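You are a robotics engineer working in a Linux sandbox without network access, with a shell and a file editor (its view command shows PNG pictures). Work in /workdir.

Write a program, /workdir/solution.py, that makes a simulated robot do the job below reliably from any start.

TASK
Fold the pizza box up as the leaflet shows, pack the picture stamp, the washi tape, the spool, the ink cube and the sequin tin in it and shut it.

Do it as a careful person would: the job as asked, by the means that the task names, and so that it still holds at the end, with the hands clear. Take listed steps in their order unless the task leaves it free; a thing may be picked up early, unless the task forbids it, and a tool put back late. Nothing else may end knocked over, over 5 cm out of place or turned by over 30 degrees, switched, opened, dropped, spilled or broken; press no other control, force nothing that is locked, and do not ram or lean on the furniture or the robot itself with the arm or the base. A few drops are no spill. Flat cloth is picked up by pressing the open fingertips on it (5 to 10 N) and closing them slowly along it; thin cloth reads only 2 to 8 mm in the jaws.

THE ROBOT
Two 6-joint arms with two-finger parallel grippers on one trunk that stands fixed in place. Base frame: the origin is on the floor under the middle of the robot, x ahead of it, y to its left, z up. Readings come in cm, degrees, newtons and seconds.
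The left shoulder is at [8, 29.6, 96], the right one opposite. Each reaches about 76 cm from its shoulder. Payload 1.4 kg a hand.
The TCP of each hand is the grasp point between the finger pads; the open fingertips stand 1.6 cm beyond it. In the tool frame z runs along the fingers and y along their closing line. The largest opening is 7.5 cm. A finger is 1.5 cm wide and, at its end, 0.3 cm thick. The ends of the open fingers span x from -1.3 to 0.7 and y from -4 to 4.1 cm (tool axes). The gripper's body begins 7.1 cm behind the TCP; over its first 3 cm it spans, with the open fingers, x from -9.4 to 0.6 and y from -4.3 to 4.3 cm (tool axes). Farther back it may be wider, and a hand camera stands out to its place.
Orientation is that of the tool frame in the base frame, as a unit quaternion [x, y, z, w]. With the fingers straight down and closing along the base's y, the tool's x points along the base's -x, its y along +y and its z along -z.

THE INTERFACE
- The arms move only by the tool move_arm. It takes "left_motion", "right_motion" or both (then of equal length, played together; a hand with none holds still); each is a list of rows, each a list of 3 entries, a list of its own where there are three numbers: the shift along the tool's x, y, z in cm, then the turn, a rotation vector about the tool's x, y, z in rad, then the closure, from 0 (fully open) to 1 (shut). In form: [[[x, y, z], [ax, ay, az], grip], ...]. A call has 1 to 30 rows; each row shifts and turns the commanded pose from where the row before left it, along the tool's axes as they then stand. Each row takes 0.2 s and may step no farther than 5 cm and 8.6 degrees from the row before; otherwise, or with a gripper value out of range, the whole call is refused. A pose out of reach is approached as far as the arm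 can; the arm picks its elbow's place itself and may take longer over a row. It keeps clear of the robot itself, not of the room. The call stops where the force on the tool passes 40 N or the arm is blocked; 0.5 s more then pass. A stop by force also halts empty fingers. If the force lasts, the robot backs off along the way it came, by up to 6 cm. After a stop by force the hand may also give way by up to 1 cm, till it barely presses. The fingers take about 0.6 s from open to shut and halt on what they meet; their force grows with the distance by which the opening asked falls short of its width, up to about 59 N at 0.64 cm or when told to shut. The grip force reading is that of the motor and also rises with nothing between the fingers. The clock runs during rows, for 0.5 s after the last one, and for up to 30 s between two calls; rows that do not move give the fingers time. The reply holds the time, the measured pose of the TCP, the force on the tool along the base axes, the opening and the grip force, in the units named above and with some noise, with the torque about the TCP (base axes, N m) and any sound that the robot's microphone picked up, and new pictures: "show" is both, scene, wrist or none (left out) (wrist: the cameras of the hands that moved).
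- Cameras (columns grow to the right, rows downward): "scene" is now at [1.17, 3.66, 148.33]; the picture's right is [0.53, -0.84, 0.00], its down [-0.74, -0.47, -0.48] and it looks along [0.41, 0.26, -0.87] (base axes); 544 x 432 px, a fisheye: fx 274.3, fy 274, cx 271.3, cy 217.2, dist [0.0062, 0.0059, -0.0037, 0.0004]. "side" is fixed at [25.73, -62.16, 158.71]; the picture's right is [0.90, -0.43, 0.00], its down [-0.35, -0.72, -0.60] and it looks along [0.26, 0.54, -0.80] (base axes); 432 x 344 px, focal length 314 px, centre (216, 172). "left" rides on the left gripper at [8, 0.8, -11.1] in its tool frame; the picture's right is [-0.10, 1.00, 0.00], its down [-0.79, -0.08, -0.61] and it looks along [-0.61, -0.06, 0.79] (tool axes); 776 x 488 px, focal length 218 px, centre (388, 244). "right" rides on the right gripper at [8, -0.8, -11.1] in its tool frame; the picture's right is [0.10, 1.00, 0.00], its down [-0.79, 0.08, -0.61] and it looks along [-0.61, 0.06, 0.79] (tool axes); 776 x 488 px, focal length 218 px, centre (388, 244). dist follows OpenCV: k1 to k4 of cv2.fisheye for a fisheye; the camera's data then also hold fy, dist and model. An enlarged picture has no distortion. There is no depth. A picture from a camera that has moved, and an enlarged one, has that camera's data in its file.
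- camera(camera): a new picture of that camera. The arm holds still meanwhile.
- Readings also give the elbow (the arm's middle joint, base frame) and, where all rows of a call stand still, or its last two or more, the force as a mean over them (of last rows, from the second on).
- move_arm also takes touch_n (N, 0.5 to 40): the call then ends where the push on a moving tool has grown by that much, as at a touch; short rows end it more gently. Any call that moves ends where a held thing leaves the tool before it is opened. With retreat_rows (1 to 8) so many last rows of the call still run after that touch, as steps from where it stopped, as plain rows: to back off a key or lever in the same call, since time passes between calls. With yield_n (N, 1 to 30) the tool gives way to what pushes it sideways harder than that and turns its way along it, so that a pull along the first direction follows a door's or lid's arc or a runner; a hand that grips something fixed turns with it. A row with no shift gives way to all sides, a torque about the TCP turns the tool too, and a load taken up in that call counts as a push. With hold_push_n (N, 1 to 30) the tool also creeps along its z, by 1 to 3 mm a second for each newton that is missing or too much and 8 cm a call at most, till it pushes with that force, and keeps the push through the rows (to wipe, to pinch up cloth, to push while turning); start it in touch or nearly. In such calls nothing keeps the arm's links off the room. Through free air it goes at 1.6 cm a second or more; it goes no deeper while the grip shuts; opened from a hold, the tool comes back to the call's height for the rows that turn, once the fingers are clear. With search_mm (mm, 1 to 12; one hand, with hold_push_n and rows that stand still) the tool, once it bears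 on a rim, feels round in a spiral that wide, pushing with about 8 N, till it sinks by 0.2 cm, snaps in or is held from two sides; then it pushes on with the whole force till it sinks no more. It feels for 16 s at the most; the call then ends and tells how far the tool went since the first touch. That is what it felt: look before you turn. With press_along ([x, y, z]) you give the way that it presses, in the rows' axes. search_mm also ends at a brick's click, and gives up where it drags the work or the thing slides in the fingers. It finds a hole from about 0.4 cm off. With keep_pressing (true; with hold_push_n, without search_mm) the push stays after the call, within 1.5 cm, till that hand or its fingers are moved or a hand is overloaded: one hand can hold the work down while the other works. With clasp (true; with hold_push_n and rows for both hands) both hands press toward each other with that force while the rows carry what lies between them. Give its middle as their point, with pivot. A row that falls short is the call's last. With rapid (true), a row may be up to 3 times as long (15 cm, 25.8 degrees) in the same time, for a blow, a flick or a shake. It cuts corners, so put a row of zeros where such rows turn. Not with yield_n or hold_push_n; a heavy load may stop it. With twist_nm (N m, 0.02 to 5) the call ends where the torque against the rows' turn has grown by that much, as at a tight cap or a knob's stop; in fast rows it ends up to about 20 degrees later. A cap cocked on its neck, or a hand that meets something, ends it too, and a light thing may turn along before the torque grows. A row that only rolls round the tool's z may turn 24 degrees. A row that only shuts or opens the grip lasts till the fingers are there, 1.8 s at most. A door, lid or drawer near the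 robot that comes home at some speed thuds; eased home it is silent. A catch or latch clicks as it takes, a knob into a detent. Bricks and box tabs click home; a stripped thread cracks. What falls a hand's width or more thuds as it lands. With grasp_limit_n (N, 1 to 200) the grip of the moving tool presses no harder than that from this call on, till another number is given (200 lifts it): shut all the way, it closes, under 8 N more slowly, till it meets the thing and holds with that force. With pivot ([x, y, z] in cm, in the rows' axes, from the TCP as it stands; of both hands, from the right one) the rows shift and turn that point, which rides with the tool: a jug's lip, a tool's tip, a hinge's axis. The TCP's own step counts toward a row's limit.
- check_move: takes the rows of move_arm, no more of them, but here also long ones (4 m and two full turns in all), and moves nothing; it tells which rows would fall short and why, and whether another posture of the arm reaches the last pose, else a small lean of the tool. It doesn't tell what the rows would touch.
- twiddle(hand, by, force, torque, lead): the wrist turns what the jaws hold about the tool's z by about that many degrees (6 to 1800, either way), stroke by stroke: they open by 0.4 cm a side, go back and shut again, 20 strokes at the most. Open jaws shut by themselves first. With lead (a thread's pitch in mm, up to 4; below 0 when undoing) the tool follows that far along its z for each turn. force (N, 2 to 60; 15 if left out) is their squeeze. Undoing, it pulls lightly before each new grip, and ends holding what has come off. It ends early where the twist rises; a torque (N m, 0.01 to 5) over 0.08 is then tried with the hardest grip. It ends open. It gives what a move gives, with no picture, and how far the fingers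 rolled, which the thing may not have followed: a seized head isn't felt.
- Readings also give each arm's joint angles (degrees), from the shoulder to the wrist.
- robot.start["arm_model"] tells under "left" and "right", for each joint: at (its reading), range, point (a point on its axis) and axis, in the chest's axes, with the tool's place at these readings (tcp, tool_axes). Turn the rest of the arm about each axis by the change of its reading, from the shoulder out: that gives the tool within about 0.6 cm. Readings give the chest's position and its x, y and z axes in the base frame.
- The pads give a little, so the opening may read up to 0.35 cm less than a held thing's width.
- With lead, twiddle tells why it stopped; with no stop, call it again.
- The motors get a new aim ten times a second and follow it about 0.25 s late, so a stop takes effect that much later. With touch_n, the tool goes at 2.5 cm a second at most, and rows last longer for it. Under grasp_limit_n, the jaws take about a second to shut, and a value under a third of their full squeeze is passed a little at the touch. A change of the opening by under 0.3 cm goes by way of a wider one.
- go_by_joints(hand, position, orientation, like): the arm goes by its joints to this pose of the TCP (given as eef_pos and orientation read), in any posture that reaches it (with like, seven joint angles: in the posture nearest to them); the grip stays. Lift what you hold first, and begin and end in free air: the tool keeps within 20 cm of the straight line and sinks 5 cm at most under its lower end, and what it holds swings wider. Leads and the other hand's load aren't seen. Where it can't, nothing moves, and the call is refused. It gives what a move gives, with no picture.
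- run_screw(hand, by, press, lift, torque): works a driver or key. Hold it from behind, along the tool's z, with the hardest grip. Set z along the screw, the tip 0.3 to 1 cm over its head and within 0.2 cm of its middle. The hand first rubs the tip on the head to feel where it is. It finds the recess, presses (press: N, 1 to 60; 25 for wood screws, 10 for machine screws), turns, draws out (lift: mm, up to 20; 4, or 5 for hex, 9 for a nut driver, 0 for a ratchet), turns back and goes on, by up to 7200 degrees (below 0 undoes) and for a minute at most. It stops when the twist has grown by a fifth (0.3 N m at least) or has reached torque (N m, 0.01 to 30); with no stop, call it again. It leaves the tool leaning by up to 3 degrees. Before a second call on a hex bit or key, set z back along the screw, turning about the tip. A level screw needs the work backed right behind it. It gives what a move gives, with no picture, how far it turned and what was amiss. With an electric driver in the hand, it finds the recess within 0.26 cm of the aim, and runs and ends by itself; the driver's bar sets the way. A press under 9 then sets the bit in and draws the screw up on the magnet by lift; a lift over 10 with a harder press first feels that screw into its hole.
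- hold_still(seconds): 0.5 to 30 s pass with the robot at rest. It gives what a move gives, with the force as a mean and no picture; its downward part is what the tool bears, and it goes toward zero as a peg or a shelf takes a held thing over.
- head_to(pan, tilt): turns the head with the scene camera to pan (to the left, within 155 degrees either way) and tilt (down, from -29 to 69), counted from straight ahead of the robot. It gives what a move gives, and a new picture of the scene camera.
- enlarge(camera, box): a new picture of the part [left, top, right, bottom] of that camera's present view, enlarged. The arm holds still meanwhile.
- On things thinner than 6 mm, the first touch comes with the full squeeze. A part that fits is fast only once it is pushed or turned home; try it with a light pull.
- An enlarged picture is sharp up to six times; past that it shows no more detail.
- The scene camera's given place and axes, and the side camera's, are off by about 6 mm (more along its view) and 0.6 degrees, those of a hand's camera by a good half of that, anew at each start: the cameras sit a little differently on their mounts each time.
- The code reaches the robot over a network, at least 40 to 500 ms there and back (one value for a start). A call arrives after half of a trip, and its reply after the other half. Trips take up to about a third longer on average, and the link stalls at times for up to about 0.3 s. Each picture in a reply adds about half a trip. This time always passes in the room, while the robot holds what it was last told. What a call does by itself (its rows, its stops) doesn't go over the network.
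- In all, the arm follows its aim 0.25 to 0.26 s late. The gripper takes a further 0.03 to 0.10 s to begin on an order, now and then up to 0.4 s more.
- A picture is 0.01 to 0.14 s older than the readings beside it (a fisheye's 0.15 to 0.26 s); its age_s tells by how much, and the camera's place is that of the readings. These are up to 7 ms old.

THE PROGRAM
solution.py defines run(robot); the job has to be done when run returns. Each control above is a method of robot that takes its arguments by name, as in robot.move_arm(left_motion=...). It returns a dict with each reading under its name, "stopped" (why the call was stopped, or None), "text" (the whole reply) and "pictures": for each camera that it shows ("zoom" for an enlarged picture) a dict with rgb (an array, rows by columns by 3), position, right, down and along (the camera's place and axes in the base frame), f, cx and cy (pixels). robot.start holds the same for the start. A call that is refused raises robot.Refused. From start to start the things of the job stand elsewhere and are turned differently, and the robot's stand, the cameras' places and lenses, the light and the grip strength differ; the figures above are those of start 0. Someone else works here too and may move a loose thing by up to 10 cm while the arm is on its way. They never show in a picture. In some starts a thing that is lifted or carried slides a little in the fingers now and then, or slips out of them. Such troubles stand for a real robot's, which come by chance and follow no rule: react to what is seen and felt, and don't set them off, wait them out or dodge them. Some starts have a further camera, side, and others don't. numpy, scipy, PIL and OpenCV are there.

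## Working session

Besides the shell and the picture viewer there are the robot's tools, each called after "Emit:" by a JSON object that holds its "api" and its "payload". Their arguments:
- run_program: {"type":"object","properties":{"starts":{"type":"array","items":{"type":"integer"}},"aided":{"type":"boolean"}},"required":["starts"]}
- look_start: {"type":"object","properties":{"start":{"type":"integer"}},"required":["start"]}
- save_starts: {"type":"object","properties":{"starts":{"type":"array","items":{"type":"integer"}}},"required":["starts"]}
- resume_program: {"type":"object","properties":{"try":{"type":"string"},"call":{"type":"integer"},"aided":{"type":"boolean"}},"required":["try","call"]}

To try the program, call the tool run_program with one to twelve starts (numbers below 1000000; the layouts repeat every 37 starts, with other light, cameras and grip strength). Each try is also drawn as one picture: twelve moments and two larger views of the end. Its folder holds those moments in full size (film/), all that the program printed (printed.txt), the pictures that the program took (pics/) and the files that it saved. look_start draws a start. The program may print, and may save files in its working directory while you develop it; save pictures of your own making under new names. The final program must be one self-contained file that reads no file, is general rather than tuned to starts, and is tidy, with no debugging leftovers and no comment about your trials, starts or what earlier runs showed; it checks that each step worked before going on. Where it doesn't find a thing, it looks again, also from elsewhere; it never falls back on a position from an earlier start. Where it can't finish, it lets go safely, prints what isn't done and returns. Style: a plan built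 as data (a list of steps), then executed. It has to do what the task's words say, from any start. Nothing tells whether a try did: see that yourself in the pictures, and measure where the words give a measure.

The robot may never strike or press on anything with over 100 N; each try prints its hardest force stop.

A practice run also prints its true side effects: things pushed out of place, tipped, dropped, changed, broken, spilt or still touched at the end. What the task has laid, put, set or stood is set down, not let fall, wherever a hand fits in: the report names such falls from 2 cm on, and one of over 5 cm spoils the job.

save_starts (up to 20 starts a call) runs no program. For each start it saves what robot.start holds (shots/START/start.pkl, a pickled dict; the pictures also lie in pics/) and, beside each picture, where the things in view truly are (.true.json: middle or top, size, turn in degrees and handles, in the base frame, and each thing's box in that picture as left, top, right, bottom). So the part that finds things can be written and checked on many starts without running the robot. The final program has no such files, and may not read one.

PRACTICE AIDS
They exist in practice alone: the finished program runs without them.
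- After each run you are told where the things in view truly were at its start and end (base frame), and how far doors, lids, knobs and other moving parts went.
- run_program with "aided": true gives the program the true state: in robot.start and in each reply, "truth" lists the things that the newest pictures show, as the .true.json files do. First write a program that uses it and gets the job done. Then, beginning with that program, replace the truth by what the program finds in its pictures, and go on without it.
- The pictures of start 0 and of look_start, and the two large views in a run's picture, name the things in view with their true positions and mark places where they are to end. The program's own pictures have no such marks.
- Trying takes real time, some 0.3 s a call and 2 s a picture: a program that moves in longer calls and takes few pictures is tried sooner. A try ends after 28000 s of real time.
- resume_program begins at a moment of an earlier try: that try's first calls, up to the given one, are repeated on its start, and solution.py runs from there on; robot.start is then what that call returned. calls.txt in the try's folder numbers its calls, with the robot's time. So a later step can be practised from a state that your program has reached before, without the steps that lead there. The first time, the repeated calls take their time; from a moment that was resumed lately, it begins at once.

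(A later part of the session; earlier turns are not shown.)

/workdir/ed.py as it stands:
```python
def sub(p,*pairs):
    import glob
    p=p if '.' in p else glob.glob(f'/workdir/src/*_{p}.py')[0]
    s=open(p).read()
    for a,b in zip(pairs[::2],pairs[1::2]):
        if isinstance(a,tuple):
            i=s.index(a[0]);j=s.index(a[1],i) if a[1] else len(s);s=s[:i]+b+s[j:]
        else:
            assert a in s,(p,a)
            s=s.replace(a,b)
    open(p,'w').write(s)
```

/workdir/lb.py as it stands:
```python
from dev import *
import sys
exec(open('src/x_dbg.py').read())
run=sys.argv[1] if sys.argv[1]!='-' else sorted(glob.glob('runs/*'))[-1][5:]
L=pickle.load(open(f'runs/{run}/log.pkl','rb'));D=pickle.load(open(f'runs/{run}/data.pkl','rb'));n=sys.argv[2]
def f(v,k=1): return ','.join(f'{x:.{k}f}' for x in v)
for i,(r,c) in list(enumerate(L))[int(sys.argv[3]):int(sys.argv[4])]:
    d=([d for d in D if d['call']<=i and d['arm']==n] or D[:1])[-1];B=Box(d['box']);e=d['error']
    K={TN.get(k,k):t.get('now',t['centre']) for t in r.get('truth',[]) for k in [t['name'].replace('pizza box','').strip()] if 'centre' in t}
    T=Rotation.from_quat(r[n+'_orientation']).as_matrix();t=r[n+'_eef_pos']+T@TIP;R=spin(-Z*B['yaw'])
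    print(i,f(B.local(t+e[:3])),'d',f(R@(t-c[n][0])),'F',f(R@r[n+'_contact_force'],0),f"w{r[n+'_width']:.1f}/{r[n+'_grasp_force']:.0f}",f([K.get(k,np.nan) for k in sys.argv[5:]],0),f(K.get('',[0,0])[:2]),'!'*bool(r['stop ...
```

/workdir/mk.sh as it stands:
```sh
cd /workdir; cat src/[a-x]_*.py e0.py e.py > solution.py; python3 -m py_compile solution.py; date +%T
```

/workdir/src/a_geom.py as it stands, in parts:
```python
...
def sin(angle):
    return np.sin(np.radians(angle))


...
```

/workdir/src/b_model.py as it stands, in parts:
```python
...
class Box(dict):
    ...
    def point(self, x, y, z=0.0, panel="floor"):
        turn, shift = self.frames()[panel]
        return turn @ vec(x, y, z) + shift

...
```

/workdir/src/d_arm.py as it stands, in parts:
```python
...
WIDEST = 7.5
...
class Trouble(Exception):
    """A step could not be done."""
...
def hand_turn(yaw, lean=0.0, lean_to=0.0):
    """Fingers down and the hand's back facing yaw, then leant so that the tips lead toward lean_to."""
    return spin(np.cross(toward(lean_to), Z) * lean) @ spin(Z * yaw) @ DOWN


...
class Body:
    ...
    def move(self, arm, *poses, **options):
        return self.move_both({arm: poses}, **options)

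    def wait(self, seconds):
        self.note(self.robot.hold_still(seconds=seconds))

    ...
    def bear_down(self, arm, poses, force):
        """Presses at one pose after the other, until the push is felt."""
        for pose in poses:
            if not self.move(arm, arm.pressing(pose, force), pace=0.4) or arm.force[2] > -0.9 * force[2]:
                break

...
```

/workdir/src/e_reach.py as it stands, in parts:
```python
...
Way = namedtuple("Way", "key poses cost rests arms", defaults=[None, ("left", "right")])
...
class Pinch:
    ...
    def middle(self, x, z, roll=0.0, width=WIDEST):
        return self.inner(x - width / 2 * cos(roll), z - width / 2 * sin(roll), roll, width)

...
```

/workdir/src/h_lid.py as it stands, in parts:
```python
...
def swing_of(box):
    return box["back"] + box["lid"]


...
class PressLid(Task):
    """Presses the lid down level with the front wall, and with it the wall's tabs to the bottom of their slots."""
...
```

View /workdir/runs/090_start8/film.png

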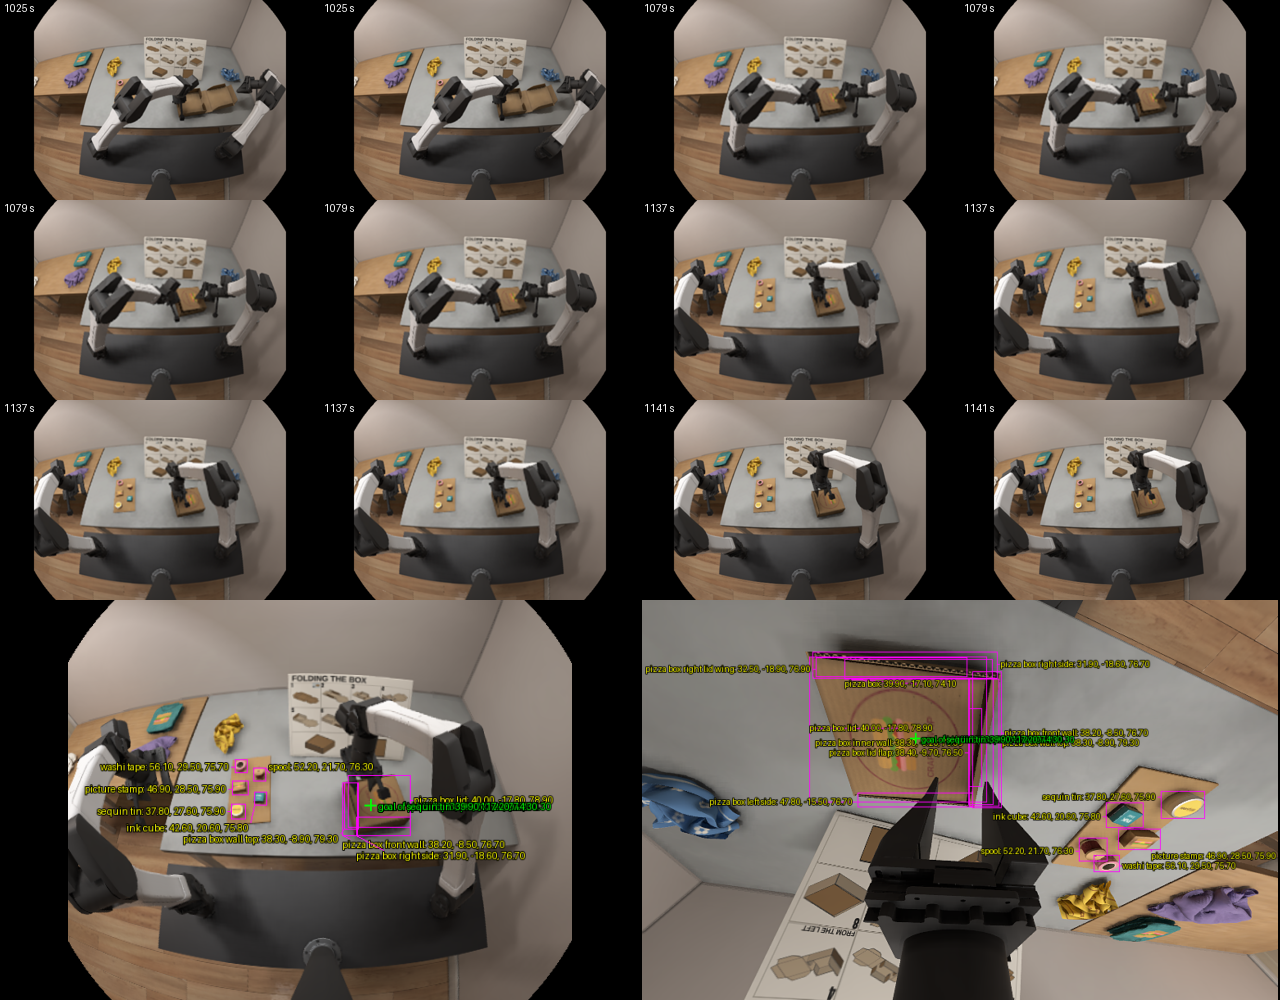

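```bash
cd /workdir; R=090_start8; python3 lb.py $R right 21 32 back lid flap top inner; tail -12 simall.txt
```

```text
21 -0.2,-7.5,12.2 d 0.1,0.0,-0.1 F 7,2,-1 w4.2/0 nan,95,85,79,100 39.9,-17.0 
22 0.2,-7.0,5.8 d 0.2,0.1,-0.1 F 2,1,-0 w2.2/0 nan,95,85,79,100 39.9,-17.0 
23 -0.0,-6.9,4.3 d 0.3,0.0,0.0 F 2,1,1 w2.0/0 nan,95,85,79,100 39.9,-17.0 
24 -0.1,-6.8,4.2 d 0.2,0.0,0.1 F 1,1,2 w2.0/0 nan,95,85,79,100 39.9,-17.0 
25 -0.0,-6.8,4.1 d 0.3,0.0,0.3 F -4,-1,6 w2.0/0 nan,95,85,79,100 39.9,-17.0 
26 -0.0,-6.8,4.0 d 0.3,0.0,0.5 F -5,-1,9 w2.0/0 nan,95,85,79,100 39.9,-17.0 
27 -0.0,-6.8,4.0 d 0.3,0.0,0.6 F -5,-2,14 w2.0/0 nan,95,85,79,100 39.9,-17.0 
28 -0.0,-6.8,4.0 d 0.3,0.0,0.7 F -3,-1,13 w2.0/0 nan,95,85,79,100 39.9,-17.1 
29 0.3,-7.1,6.7 d 0.3,-0.0,-0.1 F -0,0,-1 w2.0/0 nan,95,85,79,100 39.9,-17.1 
30 0.3,-6.1,12.2 d 0.3,-0.0,-0.1 F -4,-1,0 w4.0/0 nan,95,85,79,100 39.9,-17.1 
25 cpu 43 clock 920 bad 1 rc||rc|||lc|||||
26 cpu 32 clock 982 bad 0 ||rcrc|rc|||rc||rc||
27 cpu 29 clock 901 bad 0 ||||||rc||||
28 cpu 28 clock 969 bad 2 rc||rcrc||rc||||||
29 cpu 29 clock 911 bad 0 ||lc|||lc|||||
30 cpu 39 clock 905 bad 0 rc||||||||||
31 cpu 44 clock 907 bad 0 ||rc||||||||
32 cpu 36 clock 915 bad 0 rc||rc||||||||
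33 cpu 29 clock 923 bad 0 ||rc||rc||||||
34 cpu 38 clock 1070 bad 3 rc||rcrcrc|rc|rc|rc|||rc||
35 cpu 35 clock 991 bad 3 rc||rc||rc||||rc||
36 cpu 28 clock 914 bad 2 lc||lc||||||||
```

```bash
cd /workdir; cat > p.py <<'EOF'
from ed import sub
sub('lid', ("class PressLid", None), '''class PressRidge(Task):
    """Presses on the front wall, so that its tabs end at the bottom of their slots."""

    name = "front wall"

    def __init__(self):
        self.pressed = False

    def done(self, job):
        if swing_of(job.box) < 155:
            raise Trouble("the lid has sprung open again")
        return self.pressed

    @staticmethod
    def over(box, key, z):
        yaw, lean = key
        return box.point(0, -8.4, z + 0.4 * sin(lean)), hand_turn(box["yaw"] + yaw, lean, box["yaw"] + yaw), WIDEST

    def ways(self, box):
        return [Way(key, [self.over(box, key, z) for z in (12, 5)], 0.2 * key[1]) for key in product((90, -90), (0, 12))]

    def attempt(self, job, arm, key):
        box, body = job.box, job.body
        body.move(arm, self.over(box, key, 8), self.over(box, key, 5.9), pace=1)
        body.bear_down(arm, [self.over(box, key, z) for z in np.arange(5.7, 3.3, -0.3)], -20 * Z)
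        body.wait(10)
        body.move(arm, self.over(box, key, 7), pace=0.5)
        self.pressed = True
''', "front.middle(-2.8, 4.8, -35, 0)", "front.middle(-2.8, 5.1, -35, 0)")
sub('main','("press the lid home", [PressLid()])','("press the tabs home", [PressRidge()])')
EOF
python3 p.py; echo 'def main(robot): _run(robot)' > e.py; sh mk.sh; python3 sim.py 8 14 | tail -3; python3 sim.py smoke | tail -3
```

```text
22:57:03
14 cpu 22 clock 914 bad 1 ||lc||||||||
8 cpu 26 clock 929 bad 0 ||lc|||lc|||||
 spot 17 sequin tin [37.7 36.2 74.8] [0.6 0.5]
 spot 19 picture stamp [36.9 26.9 74.8] [0.7 0.4]
 L0 c20/0 t0 r m0.9 x 44 y -10 yaw 153
```

Emit:
{"api": "run_program", "payload": {"starts": [0,1,2,3,4,5,6,7,9,10,11,12], "aided": true}}

```text
start 0: the program ran to its end; ended at 512 s after 227 calls; force stops 0; side effects: none; picture: runs/091_start0/film.png
truly, at the start (base frame, cm): pizza box middle [50.9, -13.6, 74.1], turned 153.0 degrees; picture stamp middle [49.8, 21.5, 75.9], turned -59.0 degrees; pizza box inside top [50.9, -13.7, 74.3], turned 153.0 degrees; washi tape middle [58.1, 25.5, 75.7], turned -65.0 degrees; spool middle [57.0, 16.9, 76.3], turned -65.0 degrees; ink cube middle [48.4, 12.7, 75.8], turned -74.0 degrees; sequin tin middle [41.5, 17.6, 75.9], turned -65.0 degrees; goods board middle [51.3, 18.4, 74.4], turned -65.0 degrees; pizza box right side middle [41.4, -8.7, 74.1], turned to 0.0 degrees (shut 90.0, open 0.0); pizza box right back ear middle [36.3, -18.6, 74.1], turned to 0.0 degrees (shut 90.0, open 0.0); pizza box right front ear middle [46.6, 1.3, 74.1], turned to -0.0 degrees (shut 90.0, open 0.0); pizza box right lid wing middle [32.1, -28.9, 74.1], turned to 0.0 degrees (shut 90.0, open 0.0);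 pizza box back wall middle [45.8, -23.6, 74.1], turned to -0.0 degrees (shut 90.0, open 0.0); pizza box front wall middle [56.1, -3.6, 74.1], turned to -0.0 degrees (shut 90.0, open 0.0); pizza box inner wall middle [58.7, 1.5, 74.1], turned to -0.0 degrees (shut 90.0, open 0.0); pizza box wall top middle [57.4, -1.1, 74.1], turned to -0.0 degrees (shut 90.0, open 0.0)
truly, at the end (base frame, cm): pizza box middle [43.3, -15.0, 74.2], turned -177.0 degrees; picture stamp middle [49.8, 21.5, 75.9], turned -59.0 degrees; pizza box inside top [43.3, -15.2, 74.3], turned -177.0 degrees; washi tape middle [58.1, 25.5, 75.7], turned -65.0 degrees; spool middle [57.0, 16.9, 76.3], turned -65.0 degrees; ink cube middle [48.4, 12.7, 75.8], turned -74.0 degrees; sequin tin middle [41.5, 17.6, 75.9], turned -65.0 degrees; pizza box right lid wing middle [34.7, -37.7, 74.2], turned to 0.0 degrees (shut 90.0, open 0.0); pizza box lid middle [44.4, -36.9, 74.1], turned to 0.0 degrees (shut 90.0, open 0.0); pizza box lid flap middle [44.9, -47.1, 74.2], turned to 0.0 degrees (shut 90.0, open 0.0); pizza box right back ear middle [38.4, -23.5, 76.7], turned to 92.1 degrees (shut 90.0, open 0.0); pizza box back wall middle [43.8, -26.2, 74.2], turned to -0.0 degrees (shut 90.0, open 0.0); pizza box left lid wing middle [54.0, -36.8, 74.2], turned to 0.1 degrees (shut 90.0, open 0.0); pizza box left back ear middle [49.0, -22.9, 76.7], turned to 92.1 degrees (shut 90.0, open 0.0); pizza box right side middle [35.1, -15.4, 76.7], turned to 89.9 degrees (shut 90.0, open 0.0); goods board middle [51.3, 18.4, 74.4], turned -65.0 degrees
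truly, parts that move: pizza box right side turns from 90 (shut) to 0 (open) degrees: 0 at the start, 0 to 150.3 on the way, 89.9 at the end; pizza box right back ear turns from 90 (shut) to 0 (open) degrees: 0 at the start, -36.2 to 162.8 on the way, 92.1 at the end; pizza box right front ear turns from 90 (shut) to 0 (open) degrees: -0 at the start, -35.8 to 156.6 on the way, 88.6 at the end; pizza box right lid wing turns from 90 (shut) to 0 (open) degrees: 0 at the start, 0 to 0 on the way, 0 at the end; pizza box back wall turns from 90 (shut) to 0 (open) degrees: -0 at the start, -0.2 to 0.6 on the way, -0 at the end; pizza box front wall turns from 90 (shut) to 0 (open) degrees: -0 at the start, -2.2 to 0.9 on the way, 0 at the end; pizza box inner wall turns from 90 (shut) to 0 (open) degrees: -0 at the start, -0.3 to 1.2 on the way, 0.1 at the end; pizza box wall top turns from 90 (shut) to 0 (open) degrees: -0 at the start, -0.5 to 0.5 on the way, -0.1 at the end

start 1: the program ran to its end; ended at 1367 s after 599 calls; force stops 0; side effects: none; picture: runs/091_start1/film.png
truly, at the start (base frame, cm): pizza box middle [51.2, -23.7, 74.1], turned -6.0 degrees; picture stamp middle [51.0, 17.4, 75.9], turned 80.0 degrees; pizza box inside top [51.2, -23.5, 74.3], turned -6.0 degrees; washi tape middle [42.1, 19.7, 75.7], turned 74.0 degrees; spool middle [48.5, 25.6, 76.3], turned 74.0 degrees; ink cube middle [57.8, 23.2, 75.8], turned 65.0 degrees; sequin tin middle [59.8, 15.0, 75.9], turned 74.0 degrees; pizza box left back ear middle [41.6, -11.5, 74.1], turned to 0.0 degrees (shut 90.0, open 0.0); pizza box left lid wing middle [43.7, -0.6, 74.1], turned to 0.0 degrees (shut 90.0, open 0.0); pizza box left side middle [40.5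, -22.7, 74.1], turned to -0.0 degrees (shut 90.0, open 0.0); pizza box back wall middle [52.3, -12.5, 74.1], turned to -0.0 degrees (shut 90.0, open 0.0); pizza box lid middle [53.3, -1.9, 74.1], turned to 0.0 degrees (shut 90.0, open 0.0); pizza box left front ear middle [39.5, -33.8, 74.1], turned to -0.0 degrees (shut 90.0, open 0.0); pizza box lid flap middle [54.3, 8.3, 74.1], turned to 0.0 degrees (shut 90.0, open 0.0); pizza box right lid wing middle [63.0, -2.5, 74.1], turned to 0.0 degrees (shut 90.0, open 0.0); pizza box right back ear middle [62.9, -13.6, 74.1], turned to 0.0 degrees (shut 90.0, open 0.0)
truly, at the end (base frame, cm): pizza box middle [44.2, 5.1, 74.1], turned 166.0 degrees; picture stamp middle [40.6, 2.7, 75.4], turned 76.0 degrees; pizza box inside top [44.2, 5.0, 74.3], turned 166.0 degrees; washi tape middle [46.0, 0.3, 75.2], turned -14.0 degrees; spool middle [47.2, 5.8, 76.6], turned -22.0 degrees; ink cube middle [48.3, 9.7, 75.3], turned -14.0 degrees; sequin tin middle [42.2, 9.3, 75.4], turned -14.0 degrees; pizza box right front ear middle [41.2, 14.5, 76.7], turned to 89.6 degrees (shut 90.0, open 0.0); pizza box wall top middle [46.3, 13.2, 79.3], turned to 89.8 degrees (shut 90.0, open 0.0); goods board middle [52.0, 20.9, 74.4], turned 74.0 degrees; pizza box front wall middle [46.4, 13.5, 76.7], turned to 89.5 degrees (shut 90.0, open 0.0); pizza box inner wall middle [46.2, 12.9, 76.7], turned to 90.7 degrees (shut 90.0, open 0.0); pizza box lid flap middle [46.1, 12.4, 76.7], turned to 84.4 degrees (shut 90.0, open 0.0); pizza box right side middle [36.3, 7.2, 76.7], turned to 89.7 degrees (shut 90.0, open 0.0); pizza box right lid wing middle [36.6, 6.6, 77.0], turned to 88.1 degrees (shut 90.0, open 0.0); pizza box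 left front ear middle [51.4, 11.9, 76.7], turned to 89.6 degrees (shut 90.0, open 0.0)
truly, parts that move: pizza box left back ear turns from 90 (shut) to 0 (open) degrees: 0 at the start, -29.3 to 163 on the way, 89.6 at the end; pizza box left lid wing turns from 90 (shut) to 0 (open) degrees: 0 at the start, 0 to 163.2 on the way, 90.2 at the end; pizza box left side turns from 90 (shut) to 0 (open) degrees: -0 at the start, -0 to 148.6 on the way, 89.5 at the end; pizza box back wall turns from 90 (shut) to 0 (open) degrees: -0 at the start, -4.3 to 90.6 on the way, 87.6 at the end; pizza box lid turns from 90 (shut) to 0 (open) degrees: 0 at the start, -6.8 to 93.9 on the way, 93.9 at the end; pizza box left front ear turns from 90 (shut) to 0 (open) degrees: -0 at the start, -28.8 to 156.4 on the way, 89.6 at the end; pizza box lid flap turns from 90 (shut) to 0 (open) degrees: 0 at the start, 0 to 110.8 on the way, 84.4 at the end; pizza box right lid wing turns from 90 (shut) to 0 (open) degrees: 0 at the start, 0 to 153 on the way, 88.1 at the end

start 2: the program ran to its end; ended at 555 s after 223 calls; force stops 1, the hardest at 44 N; side effects: none; picture: runs/091_start2/film.png
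truly, at the start (base frame, cm): pizza box middle [41.4, -6.7, 74.1], turned -179.0 degrees; picture stamp middle [49.5, 34.9, 75.9], turned 143.0 degrees; pizza box inside top [41.4, -6.9, 74.3], turned -179.0 degrees; washi tape middle [43.4, 28.0, 75.7], turned 137.0 degrees; spool middle [41.0, 36.4, 76.3], turned 137.0 degrees; ink cube middle [47.4, 43.6, 75.8], turned 128.0 degrees; sequin tin middle [55.7, 41.7, 75.9], turned 137.0 degrees; pizza box right front ear middle [30.5, 4.4, 74.1], turned to -0.0 degrees (shut 90.0, open 0.0); pizza box right side middle [30.7, -6.9, 74.1], turned to -0.0 degrees (shut 90.0, open 0.0); pizza box front wall middle [41.2, 4.5, 74.1], turned to -0.0 degrees (shut 90.0, open 0.0); pizza box wall top middle [41.2, 7.4, 74.1], turned to -0.0 degrees (shut 90.0, open 0.0); pizza box inner wall middle [41.1, 10.3, 74.1], turned to -0.0 degrees (shut 90.0, open 0.0); pizza box right back ear middle [31.0, -18.1, 74.1], turned to 0.0 degrees (shut 90.0, open 0.0); goods board middle [47.0, 37.2, 74.4], turned 137.0 degrees; pizza box back wall middle [41.7, -17.9, 74.1], turned to -0.0 degrees (shut 90.0, open 0.0); pizza box left front ear middle [51.9, 4.8, 74.1], turned to -0.0 degrees (shut 90.0, open 0.0)
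truly, at the end (base frame, cm): pizza box middle [42.5, -7.8, 74.1], turned 175.0 degrees; picture stamp middle [49.5, 34.9, 75.9], turned 143.0 degrees; pizza box inside top [42.5, -8.0, 74.3], turned 175.0 degrees; washi tape middle [43.4, 28.0, 75.7], turned 137.0 degrees; spool middle [41.0, 36.4, 76.3], turned 137.0 degrees; ink cube middle [47.4, 43.6, 75.8], turned 128.0 degrees; sequin tin middle [55.7, 41.7, 75.9], turned 137.0 degrees; pizza box lid flap middle [39.5, -39.9, 74.2], turned to 0.0 degrees (shut 90.0, open 0.0); pizza box right lid wing middle [30.8, -29.1, 74.2], turned to 0.0 degrees (shut 90.0, open 0.0); pizza box lid middle [40.5, -29.7, 74.1], turned to -0.0 degrees (shut 90.0, open 0.0); goods board middle [47.0, 37.2, 74.4], turned 137.0 degrees; pizza box right back ear middle [32.6, -18.0, 76.7], turned to -15.1 degrees (shut 90.0, open 0.0); pizza box left lid wing middle [50.1, -30.9, 74.2], turned to 0.0 degrees (shut 90.0, open 0.0); pizza box back wall middle [41.5, -19.0, 74.1], turned to 0.0 degrees (shut 90.0, open 0.0); pizza box left back ear middle [47.1, -16.5, 76.8], turned to 91.9 degrees (shut 90.0, open 0.0); pizza box right side middle [34.3, -7.1, 76.7], turned to 88.8 degrees (shut 90.0, open 0.0)
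truly, parts that move: pizza box right front ear turns from 90 (shut) to 0 (open) degrees: -0 at the start, -31.7 to -0 on the way, -14.9 at the end; pizza box right side turns from 90 (shut) to 0 (open) degrees: -0 at the start, -0 to 149.3 on the way, 88.8 at the end; pizza box front wall turns from 90 (shut) to 0 (open) degrees: -0 at the start, -1.9 to 0.6 on the way, -0 at the end; pizza box wall top turns from 90 (shut) to 0 (open) degrees: -0 at the start, -0.1 to 1.6 on the way, 0 at the end; pizza box inner wall turns from 90 (shut) to 0 (open) degrees: -0 at the start, -0.2 to -0 on the way, -0 at the end; pizza box right back ear turns from 90 (shut) to 0 (open) degrees: 0 at the start, -32.2 to 0.1 on the way, -15.1 at the end; pizza box back wall turns from 90 (shut) to 0 (open) degrees: -0 at the start, -0.8 to 0.4 on the way, 0 at the end; pizza box left front ear turns from 90 (shut) to 0 (open) degrees: -0 at the start, -28.9 to 0.3 on the way, -13.5 at the end

start 3: the program ran to its end; ended at 1307 s after 555 calls; force stops 1, the hardest at 40 N; side effects: none; picture: runs/091_start3/film.png
truly, at the start (base frame, cm): pizza box middle [33.2, -0.7, 74.1], turned 160.0 degrees; picture stamp middle [38.9, 31.9, 75.9], turned 47.0 degrees; pizza box inside top [33.1, -0.8, 74.3], turned 160.0 degrees; washi tape middle [32.7, 38.7, 75.7], turned 41.0 degrees; spool middle [41.3, 40.1, 76.3], turned 41.0 degrees; ink cube middle [47.8, 33.0, 75.8], turned 32.0 degrees; sequin tin middle [45.0, 25.0, 75.9], turned 41.0 degrees; pizza box right side middle [23.1, 3.0, 74.1], turned to -0.0 degrees (shut 90.0, open 0.0); pizza box right front ear middle [26.9, 13.6, 74.1], turned to -0.0 degrees (shut 90.0, open 0.0); pizza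 box right back ear middle [19.3, -7.5, 74.1], turned to 0.0 degrees (shut 90.0, open 0.0); pizza box front wall middle [37.0, 9.9, 74.1], turned to -0.0 degrees (shut 90.0, open 0.0); pizza box back wall middle [29.4, -11.2, 74.1], turned to -0.0 degrees (shut 90.0, open 0.0); goods board middle [41.5, 34.2, 74.4], turned 41.0 degrees; pizza box wall top middle [37.9, 12.6, 74.1], turned to -0.0 degrees (shut 90.0, open 0.0); pizza box left side middle [43.2, -4.3, 74.1], turned to -0.0 degrees (shut 90.0, open 0.0); pizza box inner wall middle [38.9, 15.3, 74.1], turned to -0.0 degrees (shut 90.0, open 0.0)
truly, at the end (base frame, cm): pizza box middle [40.5, 4.2, 74.1], turned 179.0 degrees; picture stamp middle [37.5, 1.1, 75.4], turned -91.0 degrees; pizza box inside top [40.5, 4.0, 74.3], turned 179.0 degrees; washi tape middle [43.2, -0.3, 75.2], turned -64.0 degrees; spool middle [43.4, 4.4, 75.8], turned -64.0 degrees; ink cube middle [43.4, 8.3, 75.3], turned -91.0 degrees; sequin tin middle [37.6, 7.3, 75.4], turned -48.0 degrees; goods board middle [41.5, 34.2, 74.4], turned 41.0 degrees; pizza box wall top middle [40.6, 12.6, 79.3], turned to 90.3 degrees (shut 90.0, open 0.0); pizza box right front ear middle [35.4, 12.6, 76.6], turned to 89.6 degrees (shut 90.0, open 0.0); pizza box front wall middle [40.6, 12.9, 76.7], turned to 89.5 degrees (shut 90.0, open 0.0); pizza box inner wall middle [40.6, 12.2, 76.7], turned to 89.9 degrees (shut 90.0, open 0.0); blue napkin middle [59.4, -55.8, 76.4], its own corners [[64.9, -50.1, 77.9], [58.5, -51.1, 75.3], [54.2, -66.0, 77.3], [67.2, -58.5, 75.4]], 25% lying open; pizza box lid flap middle [40.6, 11.8, 76.5], turned to 84.1 degrees (shut 90.0, open 0.0); pizza box left front ear middle [45.8, 12.5, 76.7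], turned to 89.6 degrees (shut 90.0, open 0.0); yellow napkin middle [68.1, 39.0, 76.3], its own corners [[63.3, 40.5, 74.0], [60.3, 35.6, 79.2], [78.0, 36.9, 76.8], [72.1, 35.5, 74.0]], 20% lying open
truly, parts that move: pizza box right side turns from 90 (shut) to 0 (open) degrees: -0 at the start, -0 to 153.5 on the way, 91.1 at the end; pizza box right front ear turns from 90 (shut) to 0 (open) degrees: -0 at the start, -48.2 to 156.7 on the way, 89.6 at the end; pizza box right back ear turns from 90 (shut) to 0 (open) degrees: 0 at the start, -48.6 to 162.6 on the way, 89.5 at the end; pizza box front wall turns from 90 (shut) to 0 (open) degrees: -0 at the start, -2.4 to 90.5 on the way, 89.5 at the end; pizza box back wall turns from 90 (shut) to 0 (open) degrees: -0 at the start, -1.3 to 90.6 on the way, 87.7 at the end; pizza box wall top turns from 90 (shut) to 0 (open) degrees: -0 at the start, -0.3 to 97.7 on the way, 90.3 at the end; pizza box left side turns from 90 (shut) to 0 (open) degrees: -0 at the start, -0 to 152.4 on the way, 90.3 at the end; pizza box inner wall turns from 90 (shut) to 0 (open) degrees: -0 at the start, -0.5 to 109.4 on the way, 89.9 at the end

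start 4: the program ran to its end; ended at 1310 s after 594 calls; force stops 1, the hardest at 40 N; side effects: none; picture: runs/091_start4/film.png
truly, at the start (base frame, cm): pizza box middle [44.1, -14.8, 74.1], turned -179.0 degrees; picture stamp middle [51.5, 21.6, 75.9], turned -100.0 degrees; pizza box inside top [44.1, -14.9, 74.3], turned -179.0 degrees; washi tape middle [60.4, 19.3, 75.7], turned -106.0 degrees; spool middle [54.0, 13.4, 76.3], turned -106.0 degrees; ink cube middle [44.7, 15.8, 75.8], turned -115.0 degrees; sequin tin middle [42.6, 24.0, 75.9], turned -106.0 degrees; pizza box right front ear middle [33.3, -3.6, 74.1], turned to -0.0 degrees (shut 90.0, open 0.0); pizza box right side middle [33.4, -14.8, 74.1], turned to -0.0 degrees (shut 90.0, open 0.0); pizza box front wall middle [44.0, -3.5, 74.1], turned to -0.0 degrees (shut 90.0, open 0.0); pizza box wall top middle [44.0, -0.6, 74.1], turned to -0.0 degrees (shut 90.0, open 0.0); pizza box inner wall middle [43.9, 2.2, 74.1], turned to -0.0 degrees (shut 90.0, open 0.0); pizza box right back ear middle [33.5, -26.0, 74.1], turned to 0.0 degrees (shut 90.0, open 0.0); goods board middle [50.6, 18.3, 74.4], turned -106.0 degrees; pizza box back wall middle [44.2, -26.0, 74.1], turned to -0.0 degrees (shut 90.0, open 0.0); pizza box left front ear middle [54.7, -3.4, 74.1], turned to -0.0 degrees (shut 90.0, open 0.0)
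truly, at the end (base frame, cm): pizza box middle [39.7, -10.4, 74.1], turned -168.0 degrees; picture stamp middle [37.2, -13.8, 75.4], turned 102.0 degrees; pizza box inside top [39.7, -10.6, 74.3], turned -168.0 degrees; washi tape middle [43.2, -14.3, 75.2], turned -171.0 degrees; spool middle [42.1, -9.2, 75.8], turned -171.0 degrees; ink cube middle [41.2, -4.9, 75.3], turned -78.0 degrees; sequin tin middle [36.0, -7.6, 75.4], turned -141.0 degrees; pizza box right back ear middle [36.3, -19.7, 76.6], turned to 89.5 degrees (shut 90.0, open 0.0); pizza box back wall middle [41.5, -19.0, 76.7], turned to 87.7 degrees (shut 90.0, open 0.0); pizza box left back ear middle [46.6, -17.5, 76.7], turned to 89.5 degrees (shut 90.0, open 0.0); pizza box right lid wing middle [32.3, -12.4, 76.9], turned to 92.3 degrees (shut 90.0, open 0.0); pizza box right side middle [31.8, -12.1, 76.7], turned to 91.4 degrees (shut 90.0, open 0.0); pizza box lid middle [39.8, -11.1, 78.9], turned to 94.6 degrees (shut 90.0, open 0.0); goods board middle [50.6, 18.3, 74.4], turned -106.0 degrees; pizza box left lid wing middle [47.3, -9.3, 76.9], turned to 90.6 degrees (shut 90.0, open 0.0); pizza box left side middle [47.7, -8.7, 76.7], turned to 89.7 degrees (shut 90.0, open 0.0)
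truly, parts that move: pizza box right front ear turns from 90 (shut) to 0 (open) degrees: -0 at the start, -52.8 to 157.3 on the way, 89.6 at the end; pizza box right side turns from 90 (shut) to 0 (open) degrees: -0 at the start, -0 to 155.1 on the way, 91.4 at the end; pizza box front wall turns from 90 (shut) to 0 (open) degrees: -0 at the start, -3.3 to 90.5 on the way, 89.5 at the end; pizza box wall top turns from 90 (shut) to 0 (open) degrees: -0 at the start, -0.4 to 97.2 on the way, 87.7 at the end; pizza box inner wall turns from 90 (shut) to 0 (open) degrees: -0 at the start, -0.2 to 109.1 on the way, 92.8 at the end; pizza box right back ear turns from 90 (shut) to 0 (open) degrees: 0 at the start, -53.1 to 161.9 on the way, 89.5 at the end; pizza box back wall turns from 90 (shut) to 0 (open) degrees: -0 at the start, -0.4 to 90.5 on the way, 87.7 at the end; pizza box left front ear turns from 90 (shut) to 0 (open) degrees: -0 at the start, -34.6 to 156.3 on the way, 89.6 at the end

start 5: the program ran to its end; ended at 388 s after 180 calls; force stops 1, the hardest at 40 N; side effects: none; picture: runs/091_start5/film.png
truly, at the start (base frame, cm): pizza box middle [55.2, -31.3, 74.1], turned 144.0 degrees; picture stamp middle [58.1, 21.3, 75.9], turned 61.0 degrees; pizza box inside top [55.1, -31.5, 74.3], turned 144.0 degrees; washi tape middle [50.4, 26.4, 75.7], turned 55.0 degrees; spool middle [58.4, 29.9, 76.3], turned 55.0 degrees; ink cube middle [66.4, 24.6, 75.8], turned 46.0 degrees; sequin tin middle [65.7, 16.1, 75.9], turned 55.0 degrees; pizza box right side middle [46.5, -25.1, 74.1], turned to 0.0 degrees (shut 90.0, open 0.0); pizza box right back ear middle [40.0, -34.2, 74.1], turned to 0.0 degrees (shut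 90.0, open 0.0); pizza box right front ear middle [53.1, -16.0, 74.1], turned to -0.0 degrees (shut 90.0, open 0.0); pizza box right lid wing middle [34.4, -43.8, 74.1], turned to 0.0 degrees (shut 90.0, open 0.0); pizza box back wall middle [48.7, -40.5, 74.1], turned to -0.0 degrees (shut 90.0, open 0.0); pizza box front wall middle [61.8, -22.2, 74.1], turned to -0.0 degrees (shut 90.0, open 0.0); pizza box wall top middle [63.5, -19.9, 74.1], turned to -0.0 degrees (shut 90.0, open 0.0); pizza box inner wall middle [65.2, -17.6, 74.1], turned to 0.0 degrees (shut 90.0, open 0.0); pizza box lid middle [42.4, -49.1, 74.1], turned to -0.0 degrees (shut 90.0, open 0.0)
truly, at the end (base frame, cm): pizza box middle [45.7, -14.1, 74.1], turned 146.0 degrees; picture stamp middle [58.1, 21.3, 75.9], turned 61.0 degrees; pizza box inside top [45.6, -14.2, 74.3], turned 146.0 degrees; washi tape middle [50.4, 26.4, 75.7], turned 55.0 degrees; spool middle [58.4, 29.9, 76.3], turned 55.0 degrees; ink cube middle [66.4, 24.6, 75.8], turned 46.0 degrees; sequin tin middle [65.7, 16.1, 75.9], turned 55.0 degrees; pizza box lid flap middle [27.8, -40.8, 74.1], turned to 0.0 degrees (shut 90.0, open 0.0); pizza box lid middle [33.5, -32.3, 74.2], turned to -0.0 degrees (shut 90.0, open 0.0); pizza box left lid wing middle [41.3, -38.0, 74.2], turned to 0.1 degrees (shut 90.0, open 0.0); pizza box right lid wing middle [25.2, -27.2, 74.2], turned to 0.0 degrees (shut 90.0, open 0.0); pizza box left back ear middle [47.9, -29.1, 75.7], turned to 0.2 degrees (shut 90.0, open 0.0); pizza box back wall middle [39.4, -23.4, 74.2], turned to 0.0 degrees (shut 90.0, open 0.0); pizza box right back ear middle [31.9, -18.4, 76.5], turned to 0.1 degrees (shut 90.0, open 0.0); pizza box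 left side middle [54.1, -19.8, 75.7], turned to 37.2 degrees (shut 90.0, open 0.0); pizza box right side middle [38.1, -9.1, 76.5], turned to 69.2 degrees (shut 90.0, open 0.0)
truly, parts that move: pizza box right side turns from 90 (shut) to 0 (open) degrees: 0 at the start, 0 to 120.9 on the way, 69.2 at the end; pizza box right back ear turns from 90 (shut) to 0 (open) degrees: 0 at the start, 0 to 0.1 on the way, 0.1 at the end; pizza box right front ear turns from 90 (shut) to 0 (open) degrees: -0 at the start, -0 to -0 on the way, -0 at the end; pizza box right lid wing turns from 90 (shut) to 0 (open) degrees: 0 at the start, 0 to 0 on the way, 0 at the end; pizza box back wall turns from 90 (shut) to 0 (open) degrees: -0 at the start, -0 to 0.3 on the way, 0 at the end; pizza box front wall turns from 90 (shut) to 0 (open) degrees: -0 at the start, -0 to 0.6 on the way, 0.2 at the end; pizza box wall top turns from 90 (shut) to 0 (open) degrees: -0 at the start, -0 to 0.1 on the way, 0 at the end; pizza box inner wall turns from 90 (shut) to 0 (open) degrees: 0 at the start, 0 to 0 on the way, 0 at the end

start 6: the program ran to its end; ended at 233 s after 117 calls; force stops 2, the hardest at 47 N; side effects: none; picture: runs/091_start6/film.png
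truly, at the start (base frame, cm): pizza box middle [49.9, -17.3, 74.1], turned 178.0 degrees; picture stamp middle [48.3, 22.5, 75.9], turned -153.0 degrees; pizza box inside top [49.9, -17.5, 74.3], turned 178.0 degrees; washi tape middle [51.8, 14.0, 75.7], turned -159.0 degrees; spool middle [43.2, 15.6, 76.3], turned -159.0 degrees; ink cube middle [39.5, 24.4, 75.8], turned -168.0 degrees; sequin tin middle [44.9, 31.0, 75.9], turned -159.0 degrees; goods board middle [45.1, 21.2, 74.4], turned -159.0 degrees; pizza box right front ear middle [39.6, -5.7, 74.1], turned to -0.0 degrees (shut 90.0, open 0.0); pizza box right side middle [39.2, -16.9, 74.1], turned to -0.0 degrees (shut 90.0, open 0.0); pizza box front wall middle [50.3, -6.1, 74.1], turned to -0.0 degrees (shut 90.0, open 0.0); pizza box right back ear middle [38.8, -28.1, 74.1], turned to 0.0 degrees (shut 90.0, open 0.0); pizza box wall top middle [50.4, -3.2, 74.1], turned to -0.0 degrees (shut 90.0, open 0.0); pizza box inner wall middle [50.5, -0.4, 74.1], turned to -0.0 degrees (shut 90.0, open 0.0); pizza box back wall middle [49.4, -28.5, 74.1], turned to -0.0 degrees (shut 90.0, open 0.0); pizza box right lid wing middle [39.3, -39.2, 74.1], turned to 0.0 degrees (shut 90.0, open 0.0)
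truly, at the end (base frame, cm): pizza box middle [51.8, -17.5, 74.1], turned 176.0 degrees; picture stamp middle [48.3, 22.5, 75.9], turned -153.0 degrees; pizza box inside top [51.8, -17.7, 74.3], turned 176.0 degrees; washi tape middle [51.8, 14.0, 75.7], turned -159.0 degrees; spool middle [43.2, 15.6, 76.3], turned -159.0 degrees; ink cube middle [39.5, 24.4, 75.8], turned -168.0 degrees; sequin tin middle [44.9, 31.0, 75.9], turned -159.0 degrees; pizza box right lid wing middle [40.5, -39.0, 74.2], turned to 0.1 degrees (shut 90.0, open 0.0); pizza box right back ear middle [40.4, -27.9, 74.9], turned to 0.1 degrees (shut 90.0, open 0.0); pizza box lid middle [50.2, -39.4, 74.2], turned to -0.0 degrees (shut 90.0, open 0.0); pizza box lid flap middle [49.5, -49.6, 74.2], turned to 0.0 degrees (shut 90.0, open 0.0); pizza box back wall middle [51.0, -28.7, 74.2], turned to 0.0 degrees (shut 90.0, open 0.0); pizza box right side middle [41.2, -16.8, 74.9], turned to 17.2 degrees (shut 90.0, open 0.0); goods board middle [45.1, 21.2, 74.4], turned -159.0 degrees; pizza box left lid wing middle [59.9, -40.4, 74.2], turned to 0.0 degrees (shut 90.0, open 0.0); pizza box left back ear middle [61.6, -29.4, 74.2], turned to 0.2 degrees (shut 90.0, open 0.0)
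truly, parts that move: pizza box right front ear turns from 90 (shut) to 0 (open) degrees: -0 at the start, -0 to 0.1 on the way, 0.1 at the end; pizza box right side turns from 90 (shut) to 0 (open) degrees: -0 at the start, -0 to 17.2 on the way, 17.2 at the end; pizza box front wall turns from 90 (shut) to 0 (open) degrees: -0 at the start, -0 to 0.2 on the way, 0.1 at the end; pizza box right back ear turns from 90 (shut) to 0 (open) degrees: 0 at the start, 0 to 0.1 on the way, 0.1 at the end; pizza box wall top turns from 90 (shut) to 0 (open) degrees: -0 at the start, -0 to -0 on the way, -0 at the end; pizza box inner wall turns from 90 (shut) to 0 (open) degrees: -0 at the start, -0 to -0 on the way, -0 at the end; pizza box back wall turns from 90 (shut) to 0 (open) degrees: -0 at the start, -0 to 0.2 on the way, 0 at the end; pizza box right lid wing turns from 90 (shut) to 0 (open) degrees: 0 at the start, 0 to 0.1 on the way, 0.1 at the end

start 7: the program ran to its end; ended at 1480 s after 573 calls; force stops 0; side effects: none; picture: runs/091_start7/film.png
truly, at the start (base frame, cm): pizza box middle [50.8, -8.8, 74.1], turned 159.0 degrees; picture stamp middle [48.4, 22.4, 75.9], turned 58.0 degrees; pizza box inside top [50.7, -8.9, 74.3], turned 159.0 degrees; washi tape middle [41.1, 27.9, 75.7], turned 52.0 degrees; spool middle [49.2, 30.9, 76.3], turned 52.0 degrees; ink cube middle [56.9, 25.2, 75.8], turned 43.0 degrees; sequin tin middle [55.7, 16.8, 75.9], turned 52.0 degrees; pizza box right side middle [40.8, -4.9, 74.1], turned to -0.0 degrees (shut 90.0, open 0.0); pizza box right back ear middle [36.8, -15.3, 74.1], turned to 0.0 degrees (shut 90.0, open 0.0); pizza box right front ear middle [44.9, 5.6, 74.1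], turned to -0.0 degrees (shut 90.0, open 0.0); pizza box right lid wing middle [33.7, -26.0, 74.1], turned to 0.0 degrees (shut 90.0, open 0.0); pizza box back wall middle [46.7, -19.2, 74.1], turned to -0.0 degrees (shut 90.0, open 0.0); pizza box front wall middle [54.9, 1.7, 74.1], turned to -0.0 degrees (shut 90.0, open 0.0); pizza box lid middle [42.8, -29.2, 74.1], turned to 0.0 degrees (shut 90.0, open 0.0); pizza box wall top middle [55.9, 4.4, 74.1], turned to -0.0 degrees (shut 90.0, open 0.0); pizza box inner wall middle [56.9, 7.0, 74.1], turned to -0.0 degrees (shut 90.0, open 0.0)
truly, at the end (base frame, cm): pizza box middle [40.4, -5.9, 74.1], turned -170.0 degrees; picture stamp middle [37.8, -9.6, 75.4], turned -81.0 degrees; pizza box inside top [40.5, -6.1, 74.3], turned -170.0 degrees; washi tape middle [44.1, -10.2, 75.2], turned 2.0 degrees; spool middle [42.9, -5.0, 75.8], turned -27.0 degrees; ink cube middle [42.2, -0.9, 75.3], turned 9.0 degrees; sequin tin middle [36.9, -3.3, 75.4], turned -12.0 degrees; pizza box right back ear middle [36.7, -15.1, 76.7], turned to 89.4 degrees (shut 90.0, open 0.0); goods board middle [50.4, 26.1, 74.4], turned 54.0 degrees; pizza box back wall middle [42.0, -14.5, 76.7], turned to 87.6 degrees (shut 90.0, open 0.0); pizza box left back ear middle [47.2, -13.2, 76.7], turned to 89.6 degrees (shut 90.0, open 0.0); pizza box right lid wing middle [33.1, -7.6, 77.2], turned to 95.8 degrees (shut 90.0, open 0.0); pizza box right side middle [32.4, -7.4, 76.7], turned to 89.4 degrees (shut 90.0, open 0.0); pizza box lid middle [40.6, -6.6, 79.2], turned to 93.0 degrees (shut 90.0, open 0.0)
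truly, parts that move: pizza box right side turns from 90 (shut) to 0 (open) degrees: -0 at the start, -0 to 146.4 on the way, 89.4 at the end; pizza box right back ear turns from 90 (shut) to 0 (open) degrees: 0 at the start, -23.8 to 162.1 on the way, 89.4 at the end; pizza box right front ear turns from 90 (shut) to 0 (open) degrees: -0 at the start, -23.5 to 155.9 on the way, 89.6 at the end; pizza box right lid wing turns from 90 (shut) to 0 (open) degrees: 0 at the start, 0 to 161.8 on the way, 95.8 at the end; pizza box back wall turns from 90 (shut) to 0 (open) degrees: -0 at the start, -3.9 to 90.6 on the way, 87.6 at the end; pizza box front wall turns from 90 (shut) to 0 (open) degrees: -0 at the start, -4.2 to 90.5 on the way, 89.5 at the end; pizza box lid turns from 90 (shut) to 0 (open) degrees: 0 at the start, -1.3 to 93 on the way, 93 at the end; pizza box wall top turns from 90 (shut) to 0 (open) degrees: -0 at the start, -0.2 to 97.1 on the way, 89.6 at the end

start 9: the program ran to its end; ended at 594 s after 258 calls; force stops 1, the hardest at 42 N; side effects: none; picture: runs/091_start9/film.png
truly, at the start (base frame, cm): pizza box middle [45.2, -19.1, 74.1], turned 172.0 degrees; picture stamp middle [51.9, 18.2, 75.9], turned 163.0 degrees; pizza box inside top [45.2, -19.2, 74.3], turned 172.0 degrees; washi tape middle [48.5, 9.7, 75.7], turned 157.0 degrees; spool middle [43.5, 16.8, 76.3], turned 157.0 degrees; ink cube middle [47.1, 25.7, 75.8], turned 148.0 degrees; sequin tin middle [55.6, 26.7, 75.9], turned 157.0 degrees; pizza box right front ear middle [36.2, -6.4, 74.1], turned to -0.0 degrees (shut 90.0, open 0.0); pizza box right side middle [34.6, -17.5, 74.1], turned to -0.0 degrees (shut 90.0, open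 0.0); pizza box front wall middle [46.8, -7.9, 74.1], turned to -0.0 degrees (shut 90.0, open 0.0); pizza box wall top middle [47.2, -5.1, 74.1], turned to -0.0 degrees (shut 90.0, open 0.0); pizza box inner wall middle [47.6, -2.3, 74.1], turned to -0.0 degrees (shut 90.0, open 0.0); pizza box right back ear middle [33.0, -28.6, 74.1], turned to 0.0 degrees (shut 90.0, open 0.0); pizza box back wall middle [43.6, -30.2, 74.1], turned to -0.0 degrees (shut 90.0, open 0.0); pizza box left front ear middle [57.4, -9.5, 74.1], turned to -0.0 degrees (shut 90.0, open 0.0); pizza box left side middle [55.8, -20.6, 74.1], turned to -0.0 degrees (shut 90.0, open 0.0)
truly, at the end (base frame, cm): pizza box middle [42.2, -29.3, 74.2], turned -167.0 degrees; picture stamp middle [51.9, 18.2, 75.9], turned 163.0 degrees; pizza box inside top [42.2, -29.4, 74.3], turned -167.0 degrees; washi tape middle [48.5, 9.7, 75.7], turned 157.0 degrees; spool middle [43.5, 16.8, 76.3], turned 157.0 degrees; ink cube middle [47.1, 25.7, 75.8], turned 148.0 degrees; sequin tin middle [55.6, 26.7, 75.9], turned 157.0 degrees; pizza box right back ear middle [38.9, -38.5, 76.8], turned to 91.3 degrees (shut 90.0, open 0.0); pizza box right side middle [34.2, -31.1, 76.7], turned to 88.9 degrees (shut 90.0, open 0.0); pizza box back wall middle [44.7, -40.2, 74.1], turned to 0.0 degrees (shut 90.0, open 0.0); pizza box right lid wing middle [37.8, -53.2, 74.2], turned to 0.0 degrees (shut 90.0, open 0.0); pizza box left back ear middle [49.3, -36.1, 76.8], turned to 91.9 degrees (shut 90.0, open 0.0); pizza box right front ear middle [35.1, -22.3, 76.8], turned to 88.8 degrees (shut 90.0, open 0.0); pizza box lid middle [47.2, -50.6, 74.1], turned to -0.0 degrees (shut 90.0, open 0.0); pizza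 box left side middle [50.2, -27.4, 76.7], turned to 88.0 degrees (shut 90.0, open 0.0); pizza box front wall middle [39.6, -18.3, 74.2], turned to 0.0 degrees (shut 90.0, open 0.0)
truly, parts that move: pizza box right front ear turns from 90 (shut) to 0 (open) degrees: -0 at the start, -30.5 to 154 on the way, 88.8 at the end; pizza box right side turns from 90 (shut) to 0 (open) degrees: -0 at the start, -0 to 149 on the way, 88.9 at the end; pizza box front wall turns from 90 (shut) to 0 (open) degrees: -0 at the start, -6.8 to 0.6 on the way, 0 at the end; pizza box wall top turns from 90 (shut) to 0 (open) degrees: -0 at the start, -0.5 to 3 on the way, -0.2 at the end; pizza box inner wall turns from 90 (shut) to 0 (open) degrees: -0 at the start, -0 to 2.4 on the way, 0.2 at the end; pizza box right back ear turns from 90 (shut) to 0 (open) degrees: 0 at the start, -31 to 161.5 on the way, 91.3 at the end; pizza box back wall turns from 90 (shut) to 0 (open) degrees: -0 at the start, -0.5 to 1.3 on the way, 0 at the end; pizza box left front ear turns from 90 (shut) to 0 (open) degrees: -0 at the start, -28.1 to 0.3 on the way, -12.5 at the end

start 10: the program ran to its end; ended at 532 s after 234 calls; force stops 1, the hardest at 40 N; side effects: none; picture: runs/091_start10/film.png
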